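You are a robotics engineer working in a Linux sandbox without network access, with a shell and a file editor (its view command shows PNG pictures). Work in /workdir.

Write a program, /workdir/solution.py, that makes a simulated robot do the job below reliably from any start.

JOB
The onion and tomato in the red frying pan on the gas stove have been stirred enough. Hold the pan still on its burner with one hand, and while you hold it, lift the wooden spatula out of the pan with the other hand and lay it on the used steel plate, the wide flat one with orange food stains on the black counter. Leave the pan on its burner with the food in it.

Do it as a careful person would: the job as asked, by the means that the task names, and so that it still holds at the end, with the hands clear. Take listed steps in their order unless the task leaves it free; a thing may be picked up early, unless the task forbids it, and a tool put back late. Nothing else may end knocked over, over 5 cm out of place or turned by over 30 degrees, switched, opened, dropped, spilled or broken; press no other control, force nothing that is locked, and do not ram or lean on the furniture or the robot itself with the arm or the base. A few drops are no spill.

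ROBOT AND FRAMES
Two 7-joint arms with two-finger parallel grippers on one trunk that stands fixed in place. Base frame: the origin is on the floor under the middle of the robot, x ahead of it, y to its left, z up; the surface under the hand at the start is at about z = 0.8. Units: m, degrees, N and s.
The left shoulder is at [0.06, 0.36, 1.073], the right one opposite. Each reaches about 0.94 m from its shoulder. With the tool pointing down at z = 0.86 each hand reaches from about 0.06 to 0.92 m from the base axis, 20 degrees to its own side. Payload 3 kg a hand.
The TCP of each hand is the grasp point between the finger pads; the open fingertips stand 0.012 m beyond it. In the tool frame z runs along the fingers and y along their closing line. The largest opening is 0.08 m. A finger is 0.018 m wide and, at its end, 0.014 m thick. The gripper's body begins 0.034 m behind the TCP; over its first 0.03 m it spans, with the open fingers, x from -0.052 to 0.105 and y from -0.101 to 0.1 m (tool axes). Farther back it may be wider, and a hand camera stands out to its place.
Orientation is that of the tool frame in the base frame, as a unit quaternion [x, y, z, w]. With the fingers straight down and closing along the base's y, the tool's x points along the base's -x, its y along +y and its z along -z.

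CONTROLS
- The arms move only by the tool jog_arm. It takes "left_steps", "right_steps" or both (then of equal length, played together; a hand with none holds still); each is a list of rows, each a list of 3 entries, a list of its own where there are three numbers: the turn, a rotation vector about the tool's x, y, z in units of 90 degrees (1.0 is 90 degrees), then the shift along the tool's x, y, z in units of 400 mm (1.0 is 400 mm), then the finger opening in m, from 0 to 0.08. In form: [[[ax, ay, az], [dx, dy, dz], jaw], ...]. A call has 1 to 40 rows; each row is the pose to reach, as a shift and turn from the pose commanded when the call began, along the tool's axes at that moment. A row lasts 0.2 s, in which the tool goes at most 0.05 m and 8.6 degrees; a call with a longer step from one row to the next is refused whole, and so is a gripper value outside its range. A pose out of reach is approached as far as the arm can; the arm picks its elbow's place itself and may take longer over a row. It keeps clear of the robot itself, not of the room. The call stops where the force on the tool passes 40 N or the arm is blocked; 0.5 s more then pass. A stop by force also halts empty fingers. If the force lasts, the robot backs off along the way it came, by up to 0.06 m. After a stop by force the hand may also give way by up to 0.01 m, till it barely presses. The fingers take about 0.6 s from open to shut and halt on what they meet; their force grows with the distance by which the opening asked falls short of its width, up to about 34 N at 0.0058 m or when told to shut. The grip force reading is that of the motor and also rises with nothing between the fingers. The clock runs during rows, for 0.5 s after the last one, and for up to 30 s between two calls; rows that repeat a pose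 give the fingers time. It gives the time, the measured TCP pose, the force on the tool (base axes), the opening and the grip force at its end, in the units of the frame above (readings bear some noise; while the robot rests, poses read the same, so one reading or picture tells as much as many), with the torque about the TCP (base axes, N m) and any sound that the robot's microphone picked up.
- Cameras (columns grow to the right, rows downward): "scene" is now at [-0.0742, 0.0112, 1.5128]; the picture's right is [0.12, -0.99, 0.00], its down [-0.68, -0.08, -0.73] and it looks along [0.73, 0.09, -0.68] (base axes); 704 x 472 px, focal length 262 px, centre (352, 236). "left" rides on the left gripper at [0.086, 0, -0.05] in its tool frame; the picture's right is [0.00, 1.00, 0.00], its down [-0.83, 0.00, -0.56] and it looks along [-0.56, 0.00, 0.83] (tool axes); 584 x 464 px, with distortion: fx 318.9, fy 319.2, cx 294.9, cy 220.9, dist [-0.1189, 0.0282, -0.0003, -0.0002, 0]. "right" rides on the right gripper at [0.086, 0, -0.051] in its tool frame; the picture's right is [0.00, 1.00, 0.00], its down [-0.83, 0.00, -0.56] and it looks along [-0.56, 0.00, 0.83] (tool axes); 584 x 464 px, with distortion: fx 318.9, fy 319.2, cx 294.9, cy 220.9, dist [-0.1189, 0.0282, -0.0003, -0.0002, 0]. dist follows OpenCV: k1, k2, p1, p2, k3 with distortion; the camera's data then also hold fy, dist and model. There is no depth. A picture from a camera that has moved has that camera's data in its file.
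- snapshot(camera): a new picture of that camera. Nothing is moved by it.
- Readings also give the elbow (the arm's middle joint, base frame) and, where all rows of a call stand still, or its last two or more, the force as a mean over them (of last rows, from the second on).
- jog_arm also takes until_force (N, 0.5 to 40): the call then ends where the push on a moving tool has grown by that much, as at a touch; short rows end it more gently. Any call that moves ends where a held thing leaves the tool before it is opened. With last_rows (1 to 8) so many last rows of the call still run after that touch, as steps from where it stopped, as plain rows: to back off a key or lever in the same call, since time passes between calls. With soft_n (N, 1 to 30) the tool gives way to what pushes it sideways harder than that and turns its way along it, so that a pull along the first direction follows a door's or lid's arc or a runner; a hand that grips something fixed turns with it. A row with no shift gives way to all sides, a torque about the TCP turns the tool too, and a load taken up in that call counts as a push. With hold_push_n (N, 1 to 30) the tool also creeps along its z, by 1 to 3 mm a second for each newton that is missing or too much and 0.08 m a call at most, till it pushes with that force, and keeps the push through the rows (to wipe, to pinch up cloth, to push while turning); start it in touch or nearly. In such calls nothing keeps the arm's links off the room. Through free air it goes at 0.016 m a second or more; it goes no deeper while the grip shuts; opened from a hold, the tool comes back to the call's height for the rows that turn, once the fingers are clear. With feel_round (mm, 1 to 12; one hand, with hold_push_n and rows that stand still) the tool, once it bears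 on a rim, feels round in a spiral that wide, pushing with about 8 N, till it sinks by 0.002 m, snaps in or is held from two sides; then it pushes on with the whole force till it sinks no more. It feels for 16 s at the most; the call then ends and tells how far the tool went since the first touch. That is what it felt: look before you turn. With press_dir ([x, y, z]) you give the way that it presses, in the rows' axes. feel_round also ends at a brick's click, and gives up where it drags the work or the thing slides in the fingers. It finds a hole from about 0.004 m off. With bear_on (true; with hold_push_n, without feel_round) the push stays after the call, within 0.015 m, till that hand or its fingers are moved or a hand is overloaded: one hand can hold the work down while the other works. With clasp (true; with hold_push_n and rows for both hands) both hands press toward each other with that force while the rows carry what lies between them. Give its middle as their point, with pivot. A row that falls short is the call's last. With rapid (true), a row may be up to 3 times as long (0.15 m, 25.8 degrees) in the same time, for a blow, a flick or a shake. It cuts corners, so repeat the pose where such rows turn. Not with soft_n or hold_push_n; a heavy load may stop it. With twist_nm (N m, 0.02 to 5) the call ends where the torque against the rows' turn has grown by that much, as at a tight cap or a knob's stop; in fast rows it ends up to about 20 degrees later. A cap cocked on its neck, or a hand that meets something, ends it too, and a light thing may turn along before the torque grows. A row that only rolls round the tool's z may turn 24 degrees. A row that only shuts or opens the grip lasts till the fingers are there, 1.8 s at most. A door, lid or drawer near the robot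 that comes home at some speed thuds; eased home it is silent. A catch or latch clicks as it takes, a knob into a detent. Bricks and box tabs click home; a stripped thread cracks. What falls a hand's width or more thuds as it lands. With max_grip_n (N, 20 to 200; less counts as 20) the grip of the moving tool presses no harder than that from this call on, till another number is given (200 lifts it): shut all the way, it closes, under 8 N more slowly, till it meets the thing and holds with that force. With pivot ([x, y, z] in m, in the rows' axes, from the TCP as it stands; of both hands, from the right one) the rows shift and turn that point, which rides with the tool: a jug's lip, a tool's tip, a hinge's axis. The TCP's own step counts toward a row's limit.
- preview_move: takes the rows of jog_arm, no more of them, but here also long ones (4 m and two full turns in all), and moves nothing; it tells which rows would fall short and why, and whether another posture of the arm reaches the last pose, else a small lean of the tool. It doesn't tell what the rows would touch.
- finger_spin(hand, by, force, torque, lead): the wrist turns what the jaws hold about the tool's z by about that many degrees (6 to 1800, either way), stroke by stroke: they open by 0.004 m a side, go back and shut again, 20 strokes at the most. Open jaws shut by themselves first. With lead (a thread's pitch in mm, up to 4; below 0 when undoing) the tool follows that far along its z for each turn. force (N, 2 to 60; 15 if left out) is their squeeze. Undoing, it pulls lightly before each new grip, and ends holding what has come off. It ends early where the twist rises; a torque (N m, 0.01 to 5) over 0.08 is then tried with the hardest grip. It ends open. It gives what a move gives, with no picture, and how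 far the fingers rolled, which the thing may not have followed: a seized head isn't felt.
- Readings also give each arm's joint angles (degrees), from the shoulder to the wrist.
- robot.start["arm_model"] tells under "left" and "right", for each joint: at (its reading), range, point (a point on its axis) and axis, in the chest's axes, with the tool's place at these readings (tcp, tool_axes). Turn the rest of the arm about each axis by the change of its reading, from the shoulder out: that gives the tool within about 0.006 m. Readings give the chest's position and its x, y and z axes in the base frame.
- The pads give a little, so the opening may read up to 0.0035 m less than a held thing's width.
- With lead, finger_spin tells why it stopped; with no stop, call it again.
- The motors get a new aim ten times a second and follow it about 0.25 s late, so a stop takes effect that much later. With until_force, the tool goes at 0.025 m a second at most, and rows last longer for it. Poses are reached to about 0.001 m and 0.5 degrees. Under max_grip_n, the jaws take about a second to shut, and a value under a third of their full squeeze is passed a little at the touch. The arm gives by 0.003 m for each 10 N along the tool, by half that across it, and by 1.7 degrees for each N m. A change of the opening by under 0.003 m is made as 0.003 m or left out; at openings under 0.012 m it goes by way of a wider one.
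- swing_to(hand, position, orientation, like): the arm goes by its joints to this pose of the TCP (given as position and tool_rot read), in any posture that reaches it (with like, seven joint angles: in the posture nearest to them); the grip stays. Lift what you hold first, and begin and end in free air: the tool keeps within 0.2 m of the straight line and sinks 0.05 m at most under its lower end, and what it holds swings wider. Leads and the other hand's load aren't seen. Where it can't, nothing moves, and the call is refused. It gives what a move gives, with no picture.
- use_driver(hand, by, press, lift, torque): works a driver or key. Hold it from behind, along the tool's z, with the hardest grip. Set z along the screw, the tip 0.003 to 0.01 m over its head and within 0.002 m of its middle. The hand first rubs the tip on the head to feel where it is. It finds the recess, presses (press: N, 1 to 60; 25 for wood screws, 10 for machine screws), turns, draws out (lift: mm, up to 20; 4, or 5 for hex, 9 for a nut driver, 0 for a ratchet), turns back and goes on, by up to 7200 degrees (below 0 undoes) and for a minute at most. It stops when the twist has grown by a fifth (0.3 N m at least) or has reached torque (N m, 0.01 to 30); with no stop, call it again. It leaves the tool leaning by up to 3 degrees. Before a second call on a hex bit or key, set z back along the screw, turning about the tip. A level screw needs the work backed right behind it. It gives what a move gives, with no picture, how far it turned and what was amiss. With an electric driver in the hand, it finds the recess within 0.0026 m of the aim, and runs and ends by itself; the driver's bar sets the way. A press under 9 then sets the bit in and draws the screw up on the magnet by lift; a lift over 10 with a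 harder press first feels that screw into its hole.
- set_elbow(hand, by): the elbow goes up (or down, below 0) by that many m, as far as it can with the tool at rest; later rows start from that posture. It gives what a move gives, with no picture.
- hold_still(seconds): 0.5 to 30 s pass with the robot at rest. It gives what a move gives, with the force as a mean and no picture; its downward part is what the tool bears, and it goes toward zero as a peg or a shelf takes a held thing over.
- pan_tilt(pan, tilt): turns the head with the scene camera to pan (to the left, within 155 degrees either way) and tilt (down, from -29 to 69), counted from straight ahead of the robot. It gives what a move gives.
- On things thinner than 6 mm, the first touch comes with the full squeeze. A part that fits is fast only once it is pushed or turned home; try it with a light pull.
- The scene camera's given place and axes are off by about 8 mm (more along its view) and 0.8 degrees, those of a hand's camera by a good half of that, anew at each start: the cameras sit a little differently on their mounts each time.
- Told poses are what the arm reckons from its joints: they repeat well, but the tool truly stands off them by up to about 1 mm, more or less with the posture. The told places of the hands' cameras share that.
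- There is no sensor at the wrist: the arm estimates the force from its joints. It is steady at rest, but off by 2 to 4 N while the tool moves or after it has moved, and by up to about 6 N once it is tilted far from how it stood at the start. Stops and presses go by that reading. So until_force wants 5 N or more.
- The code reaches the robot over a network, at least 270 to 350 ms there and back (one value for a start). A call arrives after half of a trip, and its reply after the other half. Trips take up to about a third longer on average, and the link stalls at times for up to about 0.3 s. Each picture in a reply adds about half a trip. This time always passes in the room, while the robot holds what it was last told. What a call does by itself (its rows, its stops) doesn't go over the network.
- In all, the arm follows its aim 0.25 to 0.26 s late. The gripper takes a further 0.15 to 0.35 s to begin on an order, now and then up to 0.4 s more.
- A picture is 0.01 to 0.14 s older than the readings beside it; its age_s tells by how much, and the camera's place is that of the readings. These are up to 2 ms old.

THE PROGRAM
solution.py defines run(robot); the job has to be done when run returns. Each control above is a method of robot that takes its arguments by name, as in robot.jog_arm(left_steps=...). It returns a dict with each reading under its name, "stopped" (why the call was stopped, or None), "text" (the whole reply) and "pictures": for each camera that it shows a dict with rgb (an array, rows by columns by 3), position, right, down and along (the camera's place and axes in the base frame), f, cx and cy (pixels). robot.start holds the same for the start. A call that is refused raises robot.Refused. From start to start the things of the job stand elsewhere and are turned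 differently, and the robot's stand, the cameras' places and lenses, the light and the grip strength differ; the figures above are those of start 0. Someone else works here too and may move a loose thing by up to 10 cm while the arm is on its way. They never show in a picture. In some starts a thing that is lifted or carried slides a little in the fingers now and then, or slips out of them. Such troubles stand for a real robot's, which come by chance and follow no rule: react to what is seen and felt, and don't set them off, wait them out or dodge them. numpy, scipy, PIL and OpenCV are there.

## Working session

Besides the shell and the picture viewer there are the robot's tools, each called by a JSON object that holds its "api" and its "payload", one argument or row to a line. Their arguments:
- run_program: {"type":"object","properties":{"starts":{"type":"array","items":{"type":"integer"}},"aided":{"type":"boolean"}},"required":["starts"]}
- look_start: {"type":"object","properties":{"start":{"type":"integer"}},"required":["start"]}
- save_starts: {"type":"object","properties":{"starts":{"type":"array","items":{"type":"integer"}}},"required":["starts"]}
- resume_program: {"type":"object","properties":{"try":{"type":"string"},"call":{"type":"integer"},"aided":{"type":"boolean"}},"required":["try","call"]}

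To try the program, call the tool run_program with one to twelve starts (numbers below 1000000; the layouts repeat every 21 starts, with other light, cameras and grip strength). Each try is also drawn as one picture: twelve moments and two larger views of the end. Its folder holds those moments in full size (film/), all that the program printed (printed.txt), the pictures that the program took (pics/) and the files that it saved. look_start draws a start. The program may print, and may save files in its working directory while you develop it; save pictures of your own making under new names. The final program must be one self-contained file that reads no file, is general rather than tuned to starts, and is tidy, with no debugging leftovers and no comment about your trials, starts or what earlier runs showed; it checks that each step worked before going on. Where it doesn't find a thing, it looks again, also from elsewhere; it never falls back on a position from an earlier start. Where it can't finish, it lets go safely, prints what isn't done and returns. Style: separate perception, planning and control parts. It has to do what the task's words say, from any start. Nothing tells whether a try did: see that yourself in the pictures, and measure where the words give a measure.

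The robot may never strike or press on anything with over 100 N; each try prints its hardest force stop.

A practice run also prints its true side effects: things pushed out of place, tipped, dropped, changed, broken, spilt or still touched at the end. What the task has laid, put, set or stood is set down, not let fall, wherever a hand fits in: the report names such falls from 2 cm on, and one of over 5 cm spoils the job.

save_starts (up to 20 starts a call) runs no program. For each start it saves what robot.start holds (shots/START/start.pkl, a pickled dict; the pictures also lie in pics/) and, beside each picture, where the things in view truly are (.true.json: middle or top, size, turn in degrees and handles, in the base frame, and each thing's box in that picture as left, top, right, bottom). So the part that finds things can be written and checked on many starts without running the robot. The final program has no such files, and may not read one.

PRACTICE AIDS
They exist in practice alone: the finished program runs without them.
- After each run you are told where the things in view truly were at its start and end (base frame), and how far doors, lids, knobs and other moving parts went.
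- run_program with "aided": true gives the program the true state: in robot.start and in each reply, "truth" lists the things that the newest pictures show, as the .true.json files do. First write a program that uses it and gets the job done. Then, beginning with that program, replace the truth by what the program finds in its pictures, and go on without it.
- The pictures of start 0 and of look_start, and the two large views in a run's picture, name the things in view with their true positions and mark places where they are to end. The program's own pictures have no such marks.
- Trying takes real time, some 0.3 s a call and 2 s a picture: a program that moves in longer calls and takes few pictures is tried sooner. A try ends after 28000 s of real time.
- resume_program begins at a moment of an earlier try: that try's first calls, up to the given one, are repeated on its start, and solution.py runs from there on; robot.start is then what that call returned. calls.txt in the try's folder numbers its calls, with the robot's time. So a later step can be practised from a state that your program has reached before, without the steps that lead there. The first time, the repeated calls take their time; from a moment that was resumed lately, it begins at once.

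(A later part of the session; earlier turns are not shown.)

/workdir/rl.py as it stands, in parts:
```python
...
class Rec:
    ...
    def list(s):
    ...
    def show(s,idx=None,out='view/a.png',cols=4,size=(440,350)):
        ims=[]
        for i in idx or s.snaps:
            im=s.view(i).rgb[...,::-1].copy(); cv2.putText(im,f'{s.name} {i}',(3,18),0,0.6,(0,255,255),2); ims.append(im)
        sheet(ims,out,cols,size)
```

```bash
cd /workdir && python - <<'E'
from rl import *
r=Rec('009_start23'); r.show([41,43,45,47,51,53,56,59,67,69,74,28],out='view/a.png')
r=Rec('009_start116'); r.show([27,29,31,33,37,39,41,43,45,48,56,63],out='view/b.png')
for n in ('009_start119','009_start121','009_start123'):
    r=Rec(n); print(n); r.list()
E
```

```text
009_start119
1 3.8 right 9 [0.5021, -0.2166, 1.17] 65 0.0799 0.1 [0.8, -3.1, -0.2]  
2 5.7 left 5 [0.7115, 0.1243, 1.219] 0 0.0799 0.2 [-0.6, -0.1, 1.0]  
3    snap left (array([ 0.678, -0.039,  1.038, 39.   , 19.   ]), array([-0.279, -0.027,  0.044, 21.084]))
4 8.3 left 4 [0.6948, 0.2201, 1.1311] -25 0.0799 0.0 [-0.6, -0.2, 1.1]  
5    snap left (array([ 0.678, -0.039,  1.038, 39.   , 19.   ]), array([-0.279, -0.027,  0.044, 21.084]))
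6 11.2 left 3 [0.6452, 0.1669, 1.0806] -24 0.0799 0.0 [0.4, -1.2, 1.2]  
7    snap left (array([ 0.678, -0.039,  1.038, 39.   , 19.   ]), array([-0.278, -0.027,  0.044, 21.084]))
8 14.6 left 8 [0.6403, 0.168, 1.0245] -25 0.0799 0.0 [0.9, 0.8, 0.6]  
9 16.6 left 6 [0.6417, 0.1694, 0.9986] -25 0.0799 0.0 [0.7, -0.8, 0.6] 7.0 
10 18.7 left 3 [0.6415, 0.1695, 0.9986] -25 0.0297 37.8 [-1.2, -0.6, 1.1]  
11 22.1 right 7 [0.7264, -0.1019, 1.1719] 39 0.0799 0.0 [2.6, -1.8, -2.5]  
12    snap right (array([ 0.679, -0.039,  1.037, 39.   , 19.   ]), array([-0.046, -0.079,  0.127, 18.638]))
13    preview_move every row is in reach
14 24.6 right 3 [0.6974, -0.028, 1.0931] 40 0.0799 0.0 [1.1, -1.6, -0.1]  
15    snap right (array([ 0.679, -0.039,  1.037, 39.   , 19.   ]), array([ 0.002, -0.003,  0.06 , 18.967]))
16 27.0 right 4 [0.698, -0.0222, 1.0544] 39 0.0551 0.0 [2.5, -0.3, 0.3]  
17 29.2 right 7 [0.6988, -0.0225, 1.0238] 39 0.0551 0.1 [1.2, -2.9, -0.6] 7.0 
18 31.3 right 3 [0.6988, -0.0225, 1.0241] 39 0.0194 37.7 [1.8, -3.4, -0.4]  
19 35.6 right 17 [0.7186, -0.0292, 1.0876] 39 0.0194 37.7 [0.6, -1.9, -0.2]  
20    preview_move every row is in reach
21 37.5 right 3 [0.6522, -0.0836, 1.0878] 45 0.0194 38.1 [2.9, -2.3, -0.6]  
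22 39.4 right 3 [0.6519, -0.083, 1.0872] 45 0.0405 0.0 [2.6, -2.9, -0.6]  
23 41.4 right 3 [0.6518, -0.083, 1.0872] 45 0.0 25.8 [2.6, -2.8, -0.5]  
24 43.3 right 3 [0.6518, -0.0829, 1.0873] 45 0.0551 0.1 [2.5, -2.9, -0.5]  
25 44.7 right 3 [0.6523, -0.0828, 1.1375] 45 0.0551 0.1 [2.1, -0.4, -2.5]  
26 47.2 right 7 [0.3998, -0.09, 1.1706] 10 0.0551 0.0 [2.1, -1.2, -0.7]  
27    snap right (array([ 0.601, -0.124,  0.804, 85.   ,  0.   ]), array([ 0.016,  0.203,  0.367, -0.594]))
28 50.5 right 8 [0.4602, -0.3596, 1.1701] 65 0.0551 0.0 [1.4, -0.6, -0.3]  
29    snap right (array([ 0.601, -0.124,  0.804, 85.   ,  0.   ]), array([-0.247,  0.119,  0.366, -9.854]))
30 52.9 right 5 [0.5196, -0.1886, 1.1698] 65 0.0551 0.1 [2.7, -1.3, 0.1]  
31    snap right (array([ 0.601, -0.124,  0.804, 85.   ,  0.   ]), array([-0.072,  0.075,  0.366, -0.29 ]))
32 55.5 right 6 [0.7097, -0.1009, 1.1716] 45 0.0551 0.2 [2.5, -0.6, -0.5]  
33    snap right (array([ 0.601, -0.124,  0.804, 85.   ,  0.   ]), array([ 0.032, -0.107,  0.368,  0.197]))
34 57.1 right 1 [0.7096, -0.0994, 1.1689] 45 0.0551 0.1 [2.2, -0.2, -0.5]  
35    snap right (array([ 0.601, -0.124,  0.804, 85.   ,  0.   ]), array([ 0.034, -0.107,  0.365,  0.075]))
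36 61.6 right 13 [0.5191, -0.1151, 0.9397] 85 0.0799 0.0 [1.2, -3.6, 0.9]  
37    snap right (array([ 0.601, -0.124,  0.804, 85.   ,  0.   ]), array([0.001, 0.082, 0.136, 0.078]))
38    preview_move every row is in reach
39 64.1 right 3 [0.6045, -0.0952, 0.8729] 85 0.0799 0.0 [2.3, -3.4, 0.0]  
40    snap right (array([ 0.601, -0.124,  0.804, 85.   ,  0.   ]), array([ 0.029, -0.001,  0.069, -0.084]))
41 66.3 right 3 [0.603, -0.0947, 0.8436] 85 0.0551 0.1 [3.7, -2.9, 0.7]  
42 68.6 right 7 [0.6039, -0.0949, 0.8127] 85 0.0551 0.1 [2.4, -2.3, -1.4] 7.0 
43 70.7 right 3 [0.6039, -0.0948, 0.8128] 85 0.0192 38.0 [2.7, -1.9, -1.3]  
44 72.9 right 11 [0.6035, -0.0956, 0.8964] 85 0.0 27.5 [1.8, -2.3, -1.3]  stopped in row 8 (right hand): the held thing left the tool;
45 75.0 right 3 [0.6035, -0.0955, 0.896] 85 0.0554 0.0 [1.7, -2.6, -1.4]  
46 76.4 right 3 [0.603, -0.096, 0.9463] 85 0.0554 0.0 [3.0, -1.4, -0.4]  
47 78.7 right 7 [0.7102, -0.0992, 1.17] 45 0.0554 0.1 [1.8, -2.1, -3.0]  
48    snap right (array([ 0.597, -0.131,  0.804, 84.   ,  0.   ]), array([ 0.044, -0.109,  0.366,  0.459]))
49 83.3 right 13 [0.5174, -0.1236, 0.9409] 84 0.0799 0.1 [3.0, -1.9, 0.8]  
50    snap right (array([ 0.597, -0.131,  0.804, 84.   ,  0.   ]), array([-0.001,  0.08 ,  0.137, -0.4  ]))
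51    preview_move every row is in reach
52 85.9 right 3 [0.6017, -0.1015, 0.8741] 84 0.0799 0.1 [2.8, -2.8, 0.9]  
53    snap right (array([ 0.597, -0.131,  0.804, 84.   ,  0.   ]), array([ 0.03 , -0.001,  0.07 ,  0.009]))
54 88.0 right 3 [0.6017, -0.102, 0.8432] 84 0.0551 0.1 [1.5, -1.9, -0.3]  
55 90.3 right 7 [0.6015, -0.1015, 0.8128] 84 0.0548 0.2 [3.4, -0.4, 0.1] 7.0 
56 92.3 right 3 [0.6011, -0.1019, 0.8128] 84 0.0192 38.6 [2.5, -0.6, -0.1]  
57 95.4 right 11 [0.6014, -0.1028, 0.9328] 84 0.0192 37.6 [2.8, -0.8, -0.9]  
58    preview_move every row is in reach
59 98.4 right 9 [0.3728, -0.2176, 0.9343] 61 0.0192 37.9 [2.0, -2.1, -2.0]  
60    snap right (array([ 0.359, -0.243,  0.928, 61.   ,  3.   ]), array([0.029, 0.   , 0.008, 0.504]))
61 100.8 right 4 [0.3715, -0.2107, 0.8665] 60 0.0192 38.1 [3.2, -1.6, -0.6]  
62    snap right (array([ 0.357, -0.237,  0.859, 60.   ,  3.   ]), array([0.03 , 0.   , 0.009, 0.427]))
63 103.7 right 7 [0.3716, -0.2108, 0.8372] 60 0.0192 37.9 [2.5, -2.2, -1.5] 7.0 
64 105.5 right 3 [0.3714, -0.2109, 0.8364] 60 0.0551 0.1 [2.6, -2.1, -2.2]  
65 107.0 right 3 [0.3711, -0.2103, 0.8867] 60 0.0551 0.1 [1.7, -1.3, -1.2]  
66 108.5 right 3 [0.3806, -0.1936, 0.9958] 60 0.0551 0.2 [3.6, -1.5, -1.2]  
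67    snap right (array([ 0.357, -0.237,  0.83 , 60.   ,  5.   ]), array([0.035, 0.001, 0.169, 4.901]))
68 111.2 right 6 [0.5006, -0.2095, 1.1703] 65 0.0551 0.0 [2.3, -2.1, -1.2]  
69 113.4 left 3 [0.6412, 0.1696, 0.999] -24 0.0799 0.1 [1.0, -0.8, 0.9]  
70 115.8 left 7 [0.6094, 0.1833, 1.1496] -24 0.0799 0.0 [-0.4, -0.9, 0.6]  
71    snap left (array([ 0.357, -0.237,  0.83 , 60.   ,  5.   ]), array([ 0.066, -0.111,  0.347,  5.018]))
009_start121
1 3.8 right 9 [0.4386, -0.2544, 1.1696] 65 0.0801 0.1 [1.8, 0.6, 0.5]  
2 5.8 left 6 [0.6477, 0.0855, 1.2304] 0 0.0801 0.0 [-1.1, -0.3, 0.3]  
3    snap left (array([ 0.628, -0.089,  1.038, 39.   , 19.   ]), array([-0.281, -0.009,  0.043, 21.017]))
4 8.5 left 4 [0.6418, 0.1735, 1.1351] -25 0.0801 0.1 [-0.9, -1.4, 1.4]  
5    snap left (array([ 0.628, -0.089,  1.038, 39.   , 19.   ]), array([-0.281, -0.009,  0.043, 21.017]))
6 11.5 left 3 [0.5948, 0.1169, 1.0844] -25 0.0801 0.0 [-1.5, -0.1, 0.9]  
7    snap left (array([ 0.628, -0.089,  1.038, 39.   , 19.   ]), array([-0.28 , -0.009,  0.043, 21.002]))
8 14.6 left 7 [0.5922, 0.1181, 1.0257] -25 0.0801 0.1 [-3.1, -0.9, 1.3]  
9 16.4 left 5 [0.5913, 0.1187, 1.0012] -25 0.0801 0.0 [-2.2, -2.5, -0.3] 7.0 
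10 18.6 left 3 [0.5913, 0.1187, 1.0012] -25 0.03 22.1 [-2.7, -2.4, 0.2]  
11 21.9 right 7 [0.6758, -0.1511, 1.1745] 38 0.0801 0.0 [-0.2, 0.0, 0.3]  
12    snap right (array([ 0.628, -0.089,  1.038, 39.   , 19.   ]), array([-0.046, -0.079,  0.129, 18.965]))
13    preview_move every row is in reach
14 24.3 right 3 [0.6448, -0.0778, 1.0916] 40 0.0801 0.1 [1.1, -0.2, 0.5]  
15    snap right (array([ 0.628, -0.089,  1.038, 39.   , 19.   ]), array([ 0.002, -0.002,  0.058, 18.963]))
16 26.6 right 4 [0.6458, -0.0742, 1.0548] 39 0.0549 0.1 [0.6, 0.0, 0.7]  
17 28.7 right 6 [0.6453, -0.0739, 1.0249] 39 0.0549 0.2 [0.5, 0.1, 0.7] 7.0 
18 30.7 right 3 [0.6453, -0.0739, 1.0252] 39 0.0199 22.2 [0.7, 0.0, 0.8]  
19 35.4 right 17 [0.6664, -0.0792, 1.0974] 39 0.0 14.9 [-0.5, 1.6, -0.1]  stopped in row 17 (right hand): the held thing left the tool
20 37.2 right 3 [0.6664, -0.0792, 1.0975] 39 0.0546 0.2 [-0.4, 1.6, -0.1]  
21 38.6 right 3 [0.6661, -0.0792, 1.1479] 39 0.0546 0.1 [0.0, 0.6, 0.5]  
22 39.9 right 2 [0.659, -0.1496, 1.1697] 45 0.0546 0.0 [0.4, 0.4, 0.5]  
23    snap right (array([ 0.649, -0.119,  1.027, 47.   , 15.   ]), array([-0.052, -0.029,  0.134, 15.113]))
24 42.7 right 2 [0.7019, -0.1781, 1.1667] 46 0.0795 0.0 [-0.8, -0.6, 0.5]  
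25    snap right (array([ 0.649, -0.119,  1.027, 47.   , 15.   ]), array([-0.043, -0.08 ,  0.133, 14.955]))
26    preview_move every row is in reach
27 45.4 right 4 [0.6637, -0.1009, 1.0796] 47 0.0795 0.0 [1.0, -0.3, 0.6]  
28    snap right (array([ 0.649, -0.119,  1.027, 47.   , 15.   ]), array([ 0.009,  0.001,  0.057, 14.954]))
29 47.6 right 3 [0.664, -0.1001, 1.0477] 47 0.0546 0.1 [0.9, -0.1, 0.8]  
30 49.9 right 7 [0.6644, -0.1001, 1.0178] 46 0.0546 0.1 [0.3, 0.4, 1.8] 7.0 
31 51.9 right 3 [0.6643, -0.1001, 1.018] 46 0.0199 21.9 [0.3, 0.2, 1.8]  
32 53.6 right 17 [0.6745, -0.0927, 1.0417] 45 0.0 17.5 [0.5, 0.2, -0.1]  stopped in row 4 (right hand): the held thing left the tool;
33 55.6 right 3 [0.6745, -0.0928, 1.0417] 45 0.0552 0.0 [0.4, 0.7, -0.1]  
34 57.1 right 3 [0.6742, -0.0928, 1.0918] 45 0.0552 0.0 [-0.3, -0.3, -0.8]  
35 59.3 right 3 [0.6592, -0.1489, 1.1688] 45 0.0552 0.1 [1.1, -0.6, 0.0]  
36    snap right (array([ 0.65 , -0.116,  1.025, 47.   , 14.   ]), array([-0.052, -0.029,  0.135, 14.163]))
37 61.6 right 2 [0.7072, -0.1739, 1.1665] 48 0.0801 0.0 [-0.8, -0.5, -1.6]  
38    snap right (array([ 0.65 , -0.116,  1.025, 47.   , 14.   ]), array([-0.038, -0.081,  0.137, 13.835]))
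39    preview_move every row is in reach
40 64.3 right 4 [0.6698, -0.0977, 1.0768] 47 0.0801 0.0 [-0.2, -0.1, 0.0]  
41    snap right (array([ 0.65 , -0.116,  1.025, 47.   , 14.   ]), array([ 0.013, -0.002,  0.057, 13.924]))
42 67.3 right 3 [0.6664, -0.1, 1.0459] 47 0.0549 0.1 [0.1, 0.8, 0.5]  
43 69.4 right 6 [0.6663, -0.0989, 1.0163] 47 0.0549 0.0 [0.6, 0.5, 0.5] 7.0 
44 71.6 right 3 [0.6663, -0.099, 1.0159] 47 0.0199 21.8 [0.5, 0.4, 0.5]  
45 75.9 right 17 [0.685, -0.1028, 1.0757] 47 0.0196 21.5 [0.6, 0.3, -0.8]  
46    preview_move every row is in reach
47 81.0 right 19 [0.3231, -0.1521, 1.1696] 62 0.0196 22.2 [-1.1, -1.4, -1.4]  
48 82.8 right 3 [0.3233, -0.1522, 1.1698] 62 0.0395 0.1 [-1.2, -1.2, -0.9]  
49 84.8 right 3 [0.3232, -0.1522, 1.1698] 62 0.0 17.2 [-1.2, -1.2, -0.9]  
50 86.9 right 3 [0.3231, -0.1521, 1.1698] 62 0.0543 0.0 [-1.3, -1.2, -0.8]  
51 88.3 right 3 [0.3234, -0.1524, 1.2197] 62 0.0543 0.1 [-0.6, -0.5, -0.5]  
52 90.6 right 7 [0.3491, -0.1394, 1.1697] 10 0.0543 0.0 [0.2, -0.8, 1.4]  
53    snap right (array([ 0.355, -0.198,  0.804, 73.   , -9.   ]), array([  0.111,   0.023,   0.353, -18.872]))
54 93.5 right 8 [0.4097, -0.4111, 1.1722] 65 0.0543 0.0 [1.2, 0.6, 0.6]  
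55    snap right (array([ 0.355, -0.198,  0.804, 73.   , -9.   ]), array([ -0.128,  -0.115,   0.394, -19.21 ]))
56 96.7 right 5 [0.4691, -0.24, 1.169] 65 0.0543 0.0 [-0.2, -0.2, -0.2]  
57    snap right (array([ 0.355, -0.198,  0.804, 73.   , -9.   ]), array([ 0.05 , -0.121,  0.362, -9.394]))
58 99.3 right 6 [0.6588, -0.1494, 1.1706] 45 0.0543 0.0 [-0.7, -0.2, -0.1]  
59    snap right (array([ 0.355, -0.198,  0.804, 73.   , -9.   ]), array([  0.191,  -0.276,   0.341, -10.197]))
60 101.7 right 1 [0.6589, -0.1489, 1.169] 45 0.0543 0.0 [-0.4, 0.2, 0.3]  
61    snap right (array([ 0.355, -0.198,  0.804, 73.   , -9.   ]), array([  0.191,  -0.276,   0.34 , -10.01 ]))
62 107.4 right 19 [0.4494, -0.261, 1.0416] -92 0.0801 0.1 [0.7, 0.2, 0.3]  
63    snap right (array([ 0.355, -0.198,  0.804, 73.   , -9.   ]), array([   0.005,   -0.109,    0.24 , -170.744]))
64 114.2 right 21 [0.4688, -0.2392, 1.1693] 65 0.0801 0.1 [-0.1, 0.4, 0.1]  
65    snap right (array([ 0.355, -0.198,  0.804, 73.   , -9.   ]), array([ 0.051, -0.121,  0.362, -8.991]))
66 117.3 right 6 [0.4315, -0.2268, 0.9629] 74 0.0801 0.0 [-0.3, -0.6, 0.9]  
67    snap right (array([ 0.355, -0.198,  0.804, 73.   , -9.   ]), array([ 0.02 , -0.081,  0.158, -9.345]))
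68    preview_move every row is in reach
69 119.9 right 4 [0.3607, -0.1713, 0.8731] 72 0.0801 0.1 [0.0, -0.4, 0.4]  
70    snap right (array([ 0.355, -0.198,  0.804, 73.   , -9.   ]), array([ 0.037,  0.002,  0.065, -8.59 ]))
71 122.0 right 3 [0.361, -0.1713, 0.8433] 72 0.0549 0.0 [0.3, 0.0, 1.3]  
72 124.2 right 7 [0.3605, -0.1721, 0.8128] 72 0.0549 0.2 [-0.1, -0.6, 0.9] 7.0 
73 126.5 right 3 [0.3605, -0.1721, 0.8129] 72 0.0199 22.2 [-0.3, -0.8, 1.1]  
74 129.5 right 11 [0.3606, -0.1711, 0.9334] 72 0.0199 21.5 [-0.3, 0.3, -0.9]  
75    preview_move every row is in reach
76 131.9 right 5 [0.2872, -0.0701, 0.9339] 60 0.0196 21.6 [1.2, 0.1, 0.2]  
77    snap right (array([ 0.273, -0.093,  0.933, 60.   ,  5.   ]), array([ 0.027, -0.001,  0.003, -6.535]))
78 134.1 right 4 [0.2896, -0.0743, 0.8599] 60 0.0196 22.2 [1.2, 0.5, -0.2]  
79    snap right (array([ 0.276, -0.097,  0.858, 60.   ,  5.   ]), array([ 0.026, -0.001,  0.004, -6.629]))
80 137.4 right 7 [0.2894, -0.0732, 0.8315] 60 0.0196 22.1 [0.7, 0.4, 0.1] 7.0 stopped in row 7 (right hand): the force on the tool changed
81 138.4 right 1 [0.289, -0.0734, 0.833] 60 0.0196 21.7 [0.9, 0.3, 0.1]  
82 140.2 right 3 [0.2891, -0.0733, 0.8331] 60 0.0546 0.2 [0.9, 0.3, 0.3]  
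83 141.7 right 3 [0.2889, -0.0735, 0.8832] 60 0.0546 0.1 [0.3, 0.4, -0.2]  
84 143.1 right 3 [0.2986, -0.0561, 0.9895] 60 0.0546 0.0 [-0.7, -0.7, -1.0]  
85    snap right (array([ 0.275, -0.096,  0.83 , 60.   ,  5.   ]), array([ 0.032, -0.001,  0.163,  4.886]))
86 146.3 right 8 [0.4497, -0.2604, 1.1705] 65 0.0546 0.1 [0.6, 1.0, -0.8]  
87 148.5 left 3 [0.5906, 0.119, 1.0016] -25 0.0801 0.1 [-2.8, -1.6, 0.5]  
88 151.1 left 8 [0.5588, 0.1344, 1.1518] -25 0.0801 0.0 [-1.2, -0.3, -0.5]  
89    snap left (array([ 0.275, -0.096,  0.83 , 60.   ,  5.   ]), array([-0.084, -0.234,  0.333,  4.915]))
009_start123
1 3.9 right 9 [0.4887, -0.2103, 1.1696] 65 0.08 0.0 [1.6, 0.9, 0.7]  
2 6.3 left 4 [0.6989, 0.1308, 1.2408] 0 0.08 0.0 [-0.5, -1.1, 0.4]  
3    snap left (array([ 0.678, -0.039,  1.038, 39.   , 19.   ]), array([-0.284, -0.014,  0.042, 20.941]))
4 9.7 left 4 [0.6905, 0.2217, 1.134] -25 0.08 0.1 [-0.2, -1.3, 0.2]  
5    snap left (array([ 0.678, -0.039,  1.038, 39.   , 19.   ]), array([-0.284, -0.014,  0.042, 20.941]))
6 12.7 left 3 [0.6429, 0.1679, 1.0834] -25 0.08 0.2 [0.4, -1.0, -0.1]  
7    snap left (array([ 0.678, -0.039,  1.038, 39.   , 19.   ]), array([-0.284, -0.014,  0.042, 20.941]))
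8 16.1 left 8 [0.6402, 0.1693, 1.0266] -24 0.08 0.1 [1.3, -0.7, 0.9]  
9 18.1 left 6 [0.6401, 0.1689, 1.0004] -25 0.08 0.1 [2.0, -0.2, -0.1] 7.0 
10 20.2 left 3 [0.6402, 0.169, 1.0004] -25 0.0298 31.1 [1.8, -0.3, -0.1]  
11 23.5 right 7 [0.7245, -0.1013, 1.1767] 37 0.08 0.0 [0.2, 1.1, -0.2]  
12    snap right (array([ 0.678, -0.039,  1.037, 39.   , 19.   ]), array([-0.048, -0.078,  0.131, 18.938]))
13    preview_move every row is in reach
14 26.8 right 3 [0.6972, -0.0244, 1.0897] 40 0.08 0.1 [0.3, 0.7, 0.3]  
15    snap right (array([ 0.678, -0.039,  1.037, 39.   , 19.   ]), array([ 0.006, -0.001,  0.058, 19.109]))
16 29.1 right 3 [0.6986, -0.0226, 1.0545] 39 0.055 0.1 [1.4, 1.2, 1.5]  
17 32.2 right 7 [0.6982, -0.0212, 1.0237] 39 0.055 0.1 [0.7, 1.3, 0.7] 7.0 
18 34.0 right 3 [0.6982, -0.0212, 1.0235] 39 0.0205 31.0 [0.8, 1.1, 0.9]  
19 38.3 right 17 [0.7174, -0.029, 1.0903] 39 0.0202 30.1 [2.1, 1.6, 0.6]  
20    preview_move every row is in reach
21 42.8 right 16 [0.4768, -0.1322, 0.9347] 60 0.0202 30.8 [1.3, 1.9, 0.0]  
22 44.6 right 3 [0.4771, -0.1321, 0.934] 60 0.0403 0.1 [1.5, 1.6, 0.2]  
23 46.7 right 3 [0.4771, -0.1321, 0.934] 60 0.0 22.4 [1.5, 1.6, 0.3]  
24 48.7 right 3 [0.4771, -0.1321, 0.934] 60 0.0554 0.0 [1.6, 1.7, 0.3]  
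25 50.2 right 3 [0.4763, -0.1319, 0.9836] 60 0.0554 0.1 [0.9, 0.9, -0.9]  
26 52.5 right 7 [0.3989, -0.0906, 1.1707] 10 0.0554 0.1 [-0.1, 0.8, 0.7]  
27    snap right (array([ 0.451, -0.152,  0.83 , 58.   ,  5.   ]), array([-0.005,  0.076,  0.341,  7.669]))
28 55.5 right 8 [0.4591, -0.3597, 1.1712] 65 0.0554 0.0 [0.3, 3.0, 0.2]  
29    snap right (array([ 0.451, -0.152,  0.83 , 58.   ,  5.   ]), array([-0.201, -0.117,  0.324, -5.28 ]))
30 58.7 right 5 [0.5173, -0.1912, 1.1706] 65 0.0554 0.0 [0.1, 1.6, -0.3]  
31    snap right (array([ 0.451, -0.152,  0.83 , 58.   ,  5.   ]), array([-0.028, -0.077,  0.339,  5.244]))
32 62.1 right 6 [0.7078, -0.1, 1.1706] 45 0.0554 0.0 [1.5, 1.7, 0.8]  
33    snap right (array([ 0.451, -0.152,  0.83 , 58.   ,  5.   ]), array([ 0.15 , -0.191,  0.355,  4.989]))
34 64.5 right 1 [0.7077, -0.0988, 1.1683] 45 0.0554 0.1 [1.8, 0.6, 2.0]  
35    snap right (array([ 0.451, -0.152,  0.83 , 58.   ,  5.   ]), array([ 0.151, -0.19 ,  0.352,  5.464]))
36 70.3 right 19 [0.4976, -0.2108, 1.0569] -92 0.08 0.0 [0.9, 1.9, 0.5]  
37    snap right (array([ 0.451, -0.152,  0.83 , 58.   ,  5.   ]), array([ -0.045,  -0.071,   0.223, 174.087]))
38 77.2 right 21 [0.5187, -0.1893, 1.1701] 65 0.08 0.0 [0.9, 0.3, -0.8]  
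39    snap right (array([ 0.451, -0.152,  0.83 , 58.   ,  5.   ]), array([-0.026, -0.077,  0.339,  4.58 ]))
40 80.4 right 6 [0.5187, -0.1805, 0.9378] 56 0.08 0.1 [0.1, 1.8, 2.1]  
41    snap right (array([ 0.451, -0.152,  0.83 , 58.   ,  5.   ]), array([ 0.002, -0.073,  0.108,  5.233]))
42    preview_move every row is in reach
43 82.9 right 3 [0.4708, -0.1213, 0.8888] 57 0.08 0.1 [-0.6, 1.0, 0.2]  
44    snap right (array([ 0.451, -0.152,  0.83 , 58.   ,  5.   ]), array([ 0.031, -0.001,  0.061,  4.832]))
45 85.1 right 3 [0.4675, -0.1252, 0.8576] 57 0.055 0.0 [0.1, 1.1, 1.8]  
46 87.4 right 7 [0.4675, -0.1242, 0.8281] 57 0.055 0.0 [1.5, 1.4, 2.7] 7.0 
47 89.4 right 3 [0.4674, -0.1242, 0.8281] 58 0.0195 31.3 [1.5, 1.5, 2.7]  
48 92.5 right 11 [0.4668, -0.1249, 0.9478] 58 0.0195 30.8 [-0.4, 0.6, -1.0]  
49    preview_move every row is in reach
50 93.9 right 1 [0.4771, -0.1334, 0.9349] 60 0.0195 31.2 [0.4, 2.7, 1.9]  
51    snap right (array([ 0.462, -0.161,  0.937, 60.   ,  3.   ]), array([ 0.032,  0.001, -0.   ,  5.146]))
52 96.2 right 4 [0.4735, -0.1376, 0.8581] 60 0.0195 31.1 [1.5, 2.4, 1.4]  
53    snap right (array([ 0.457, -0.165,  0.859, 60.   ,  3.   ]), array([ 0.032, -0.001,  0.001,  4.691]))
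54 98.8 right 6 [0.4735, -0.1368, 0.8281] 60 0.0195 31.0 [0.8, 1.6, 0.5] 7.0 
55 100.7 right 3 [0.4736, -0.1368, 0.8283] 60 0.0554 0.1 [0.8, 1.6, 0.7]  
56 102.1 right 3 [0.4737, -0.1369, 0.8786] 60 0.0554 0.0 [0.5, 2.0, -0.5]  
57 103.6 right 3 [0.4836, -0.1194, 0.9886] 60 0.0554 0.0 [0.5, 2.0, -0.2]  
58    snap right (array([ 0.459, -0.165,  0.83 , 60.   ,  5.   ]), array([0.038, 0.001, 0.162, 5.057]))
59 106.3 right 6 [0.4985, -0.2098, 1.1704] 65 0.0554 0.1 [0.9, 1.5, -1.6]  
60 108.4 left 3 [0.6404, 0.1689, 1.0005] -25 0.08 0.1 [0.8, 1.1, -0.3]  
61 110.6 left 7 [0.6079, 0.1843, 1.1517] -25 0.08 0.0 [0.6, -1.1, 0.9]  
62    snap left (array([ 0.459, -0.165,  0.83 , 60.   ,  5.   ]), array([-0.048, -0.056,  0.337,  5.014]))
```

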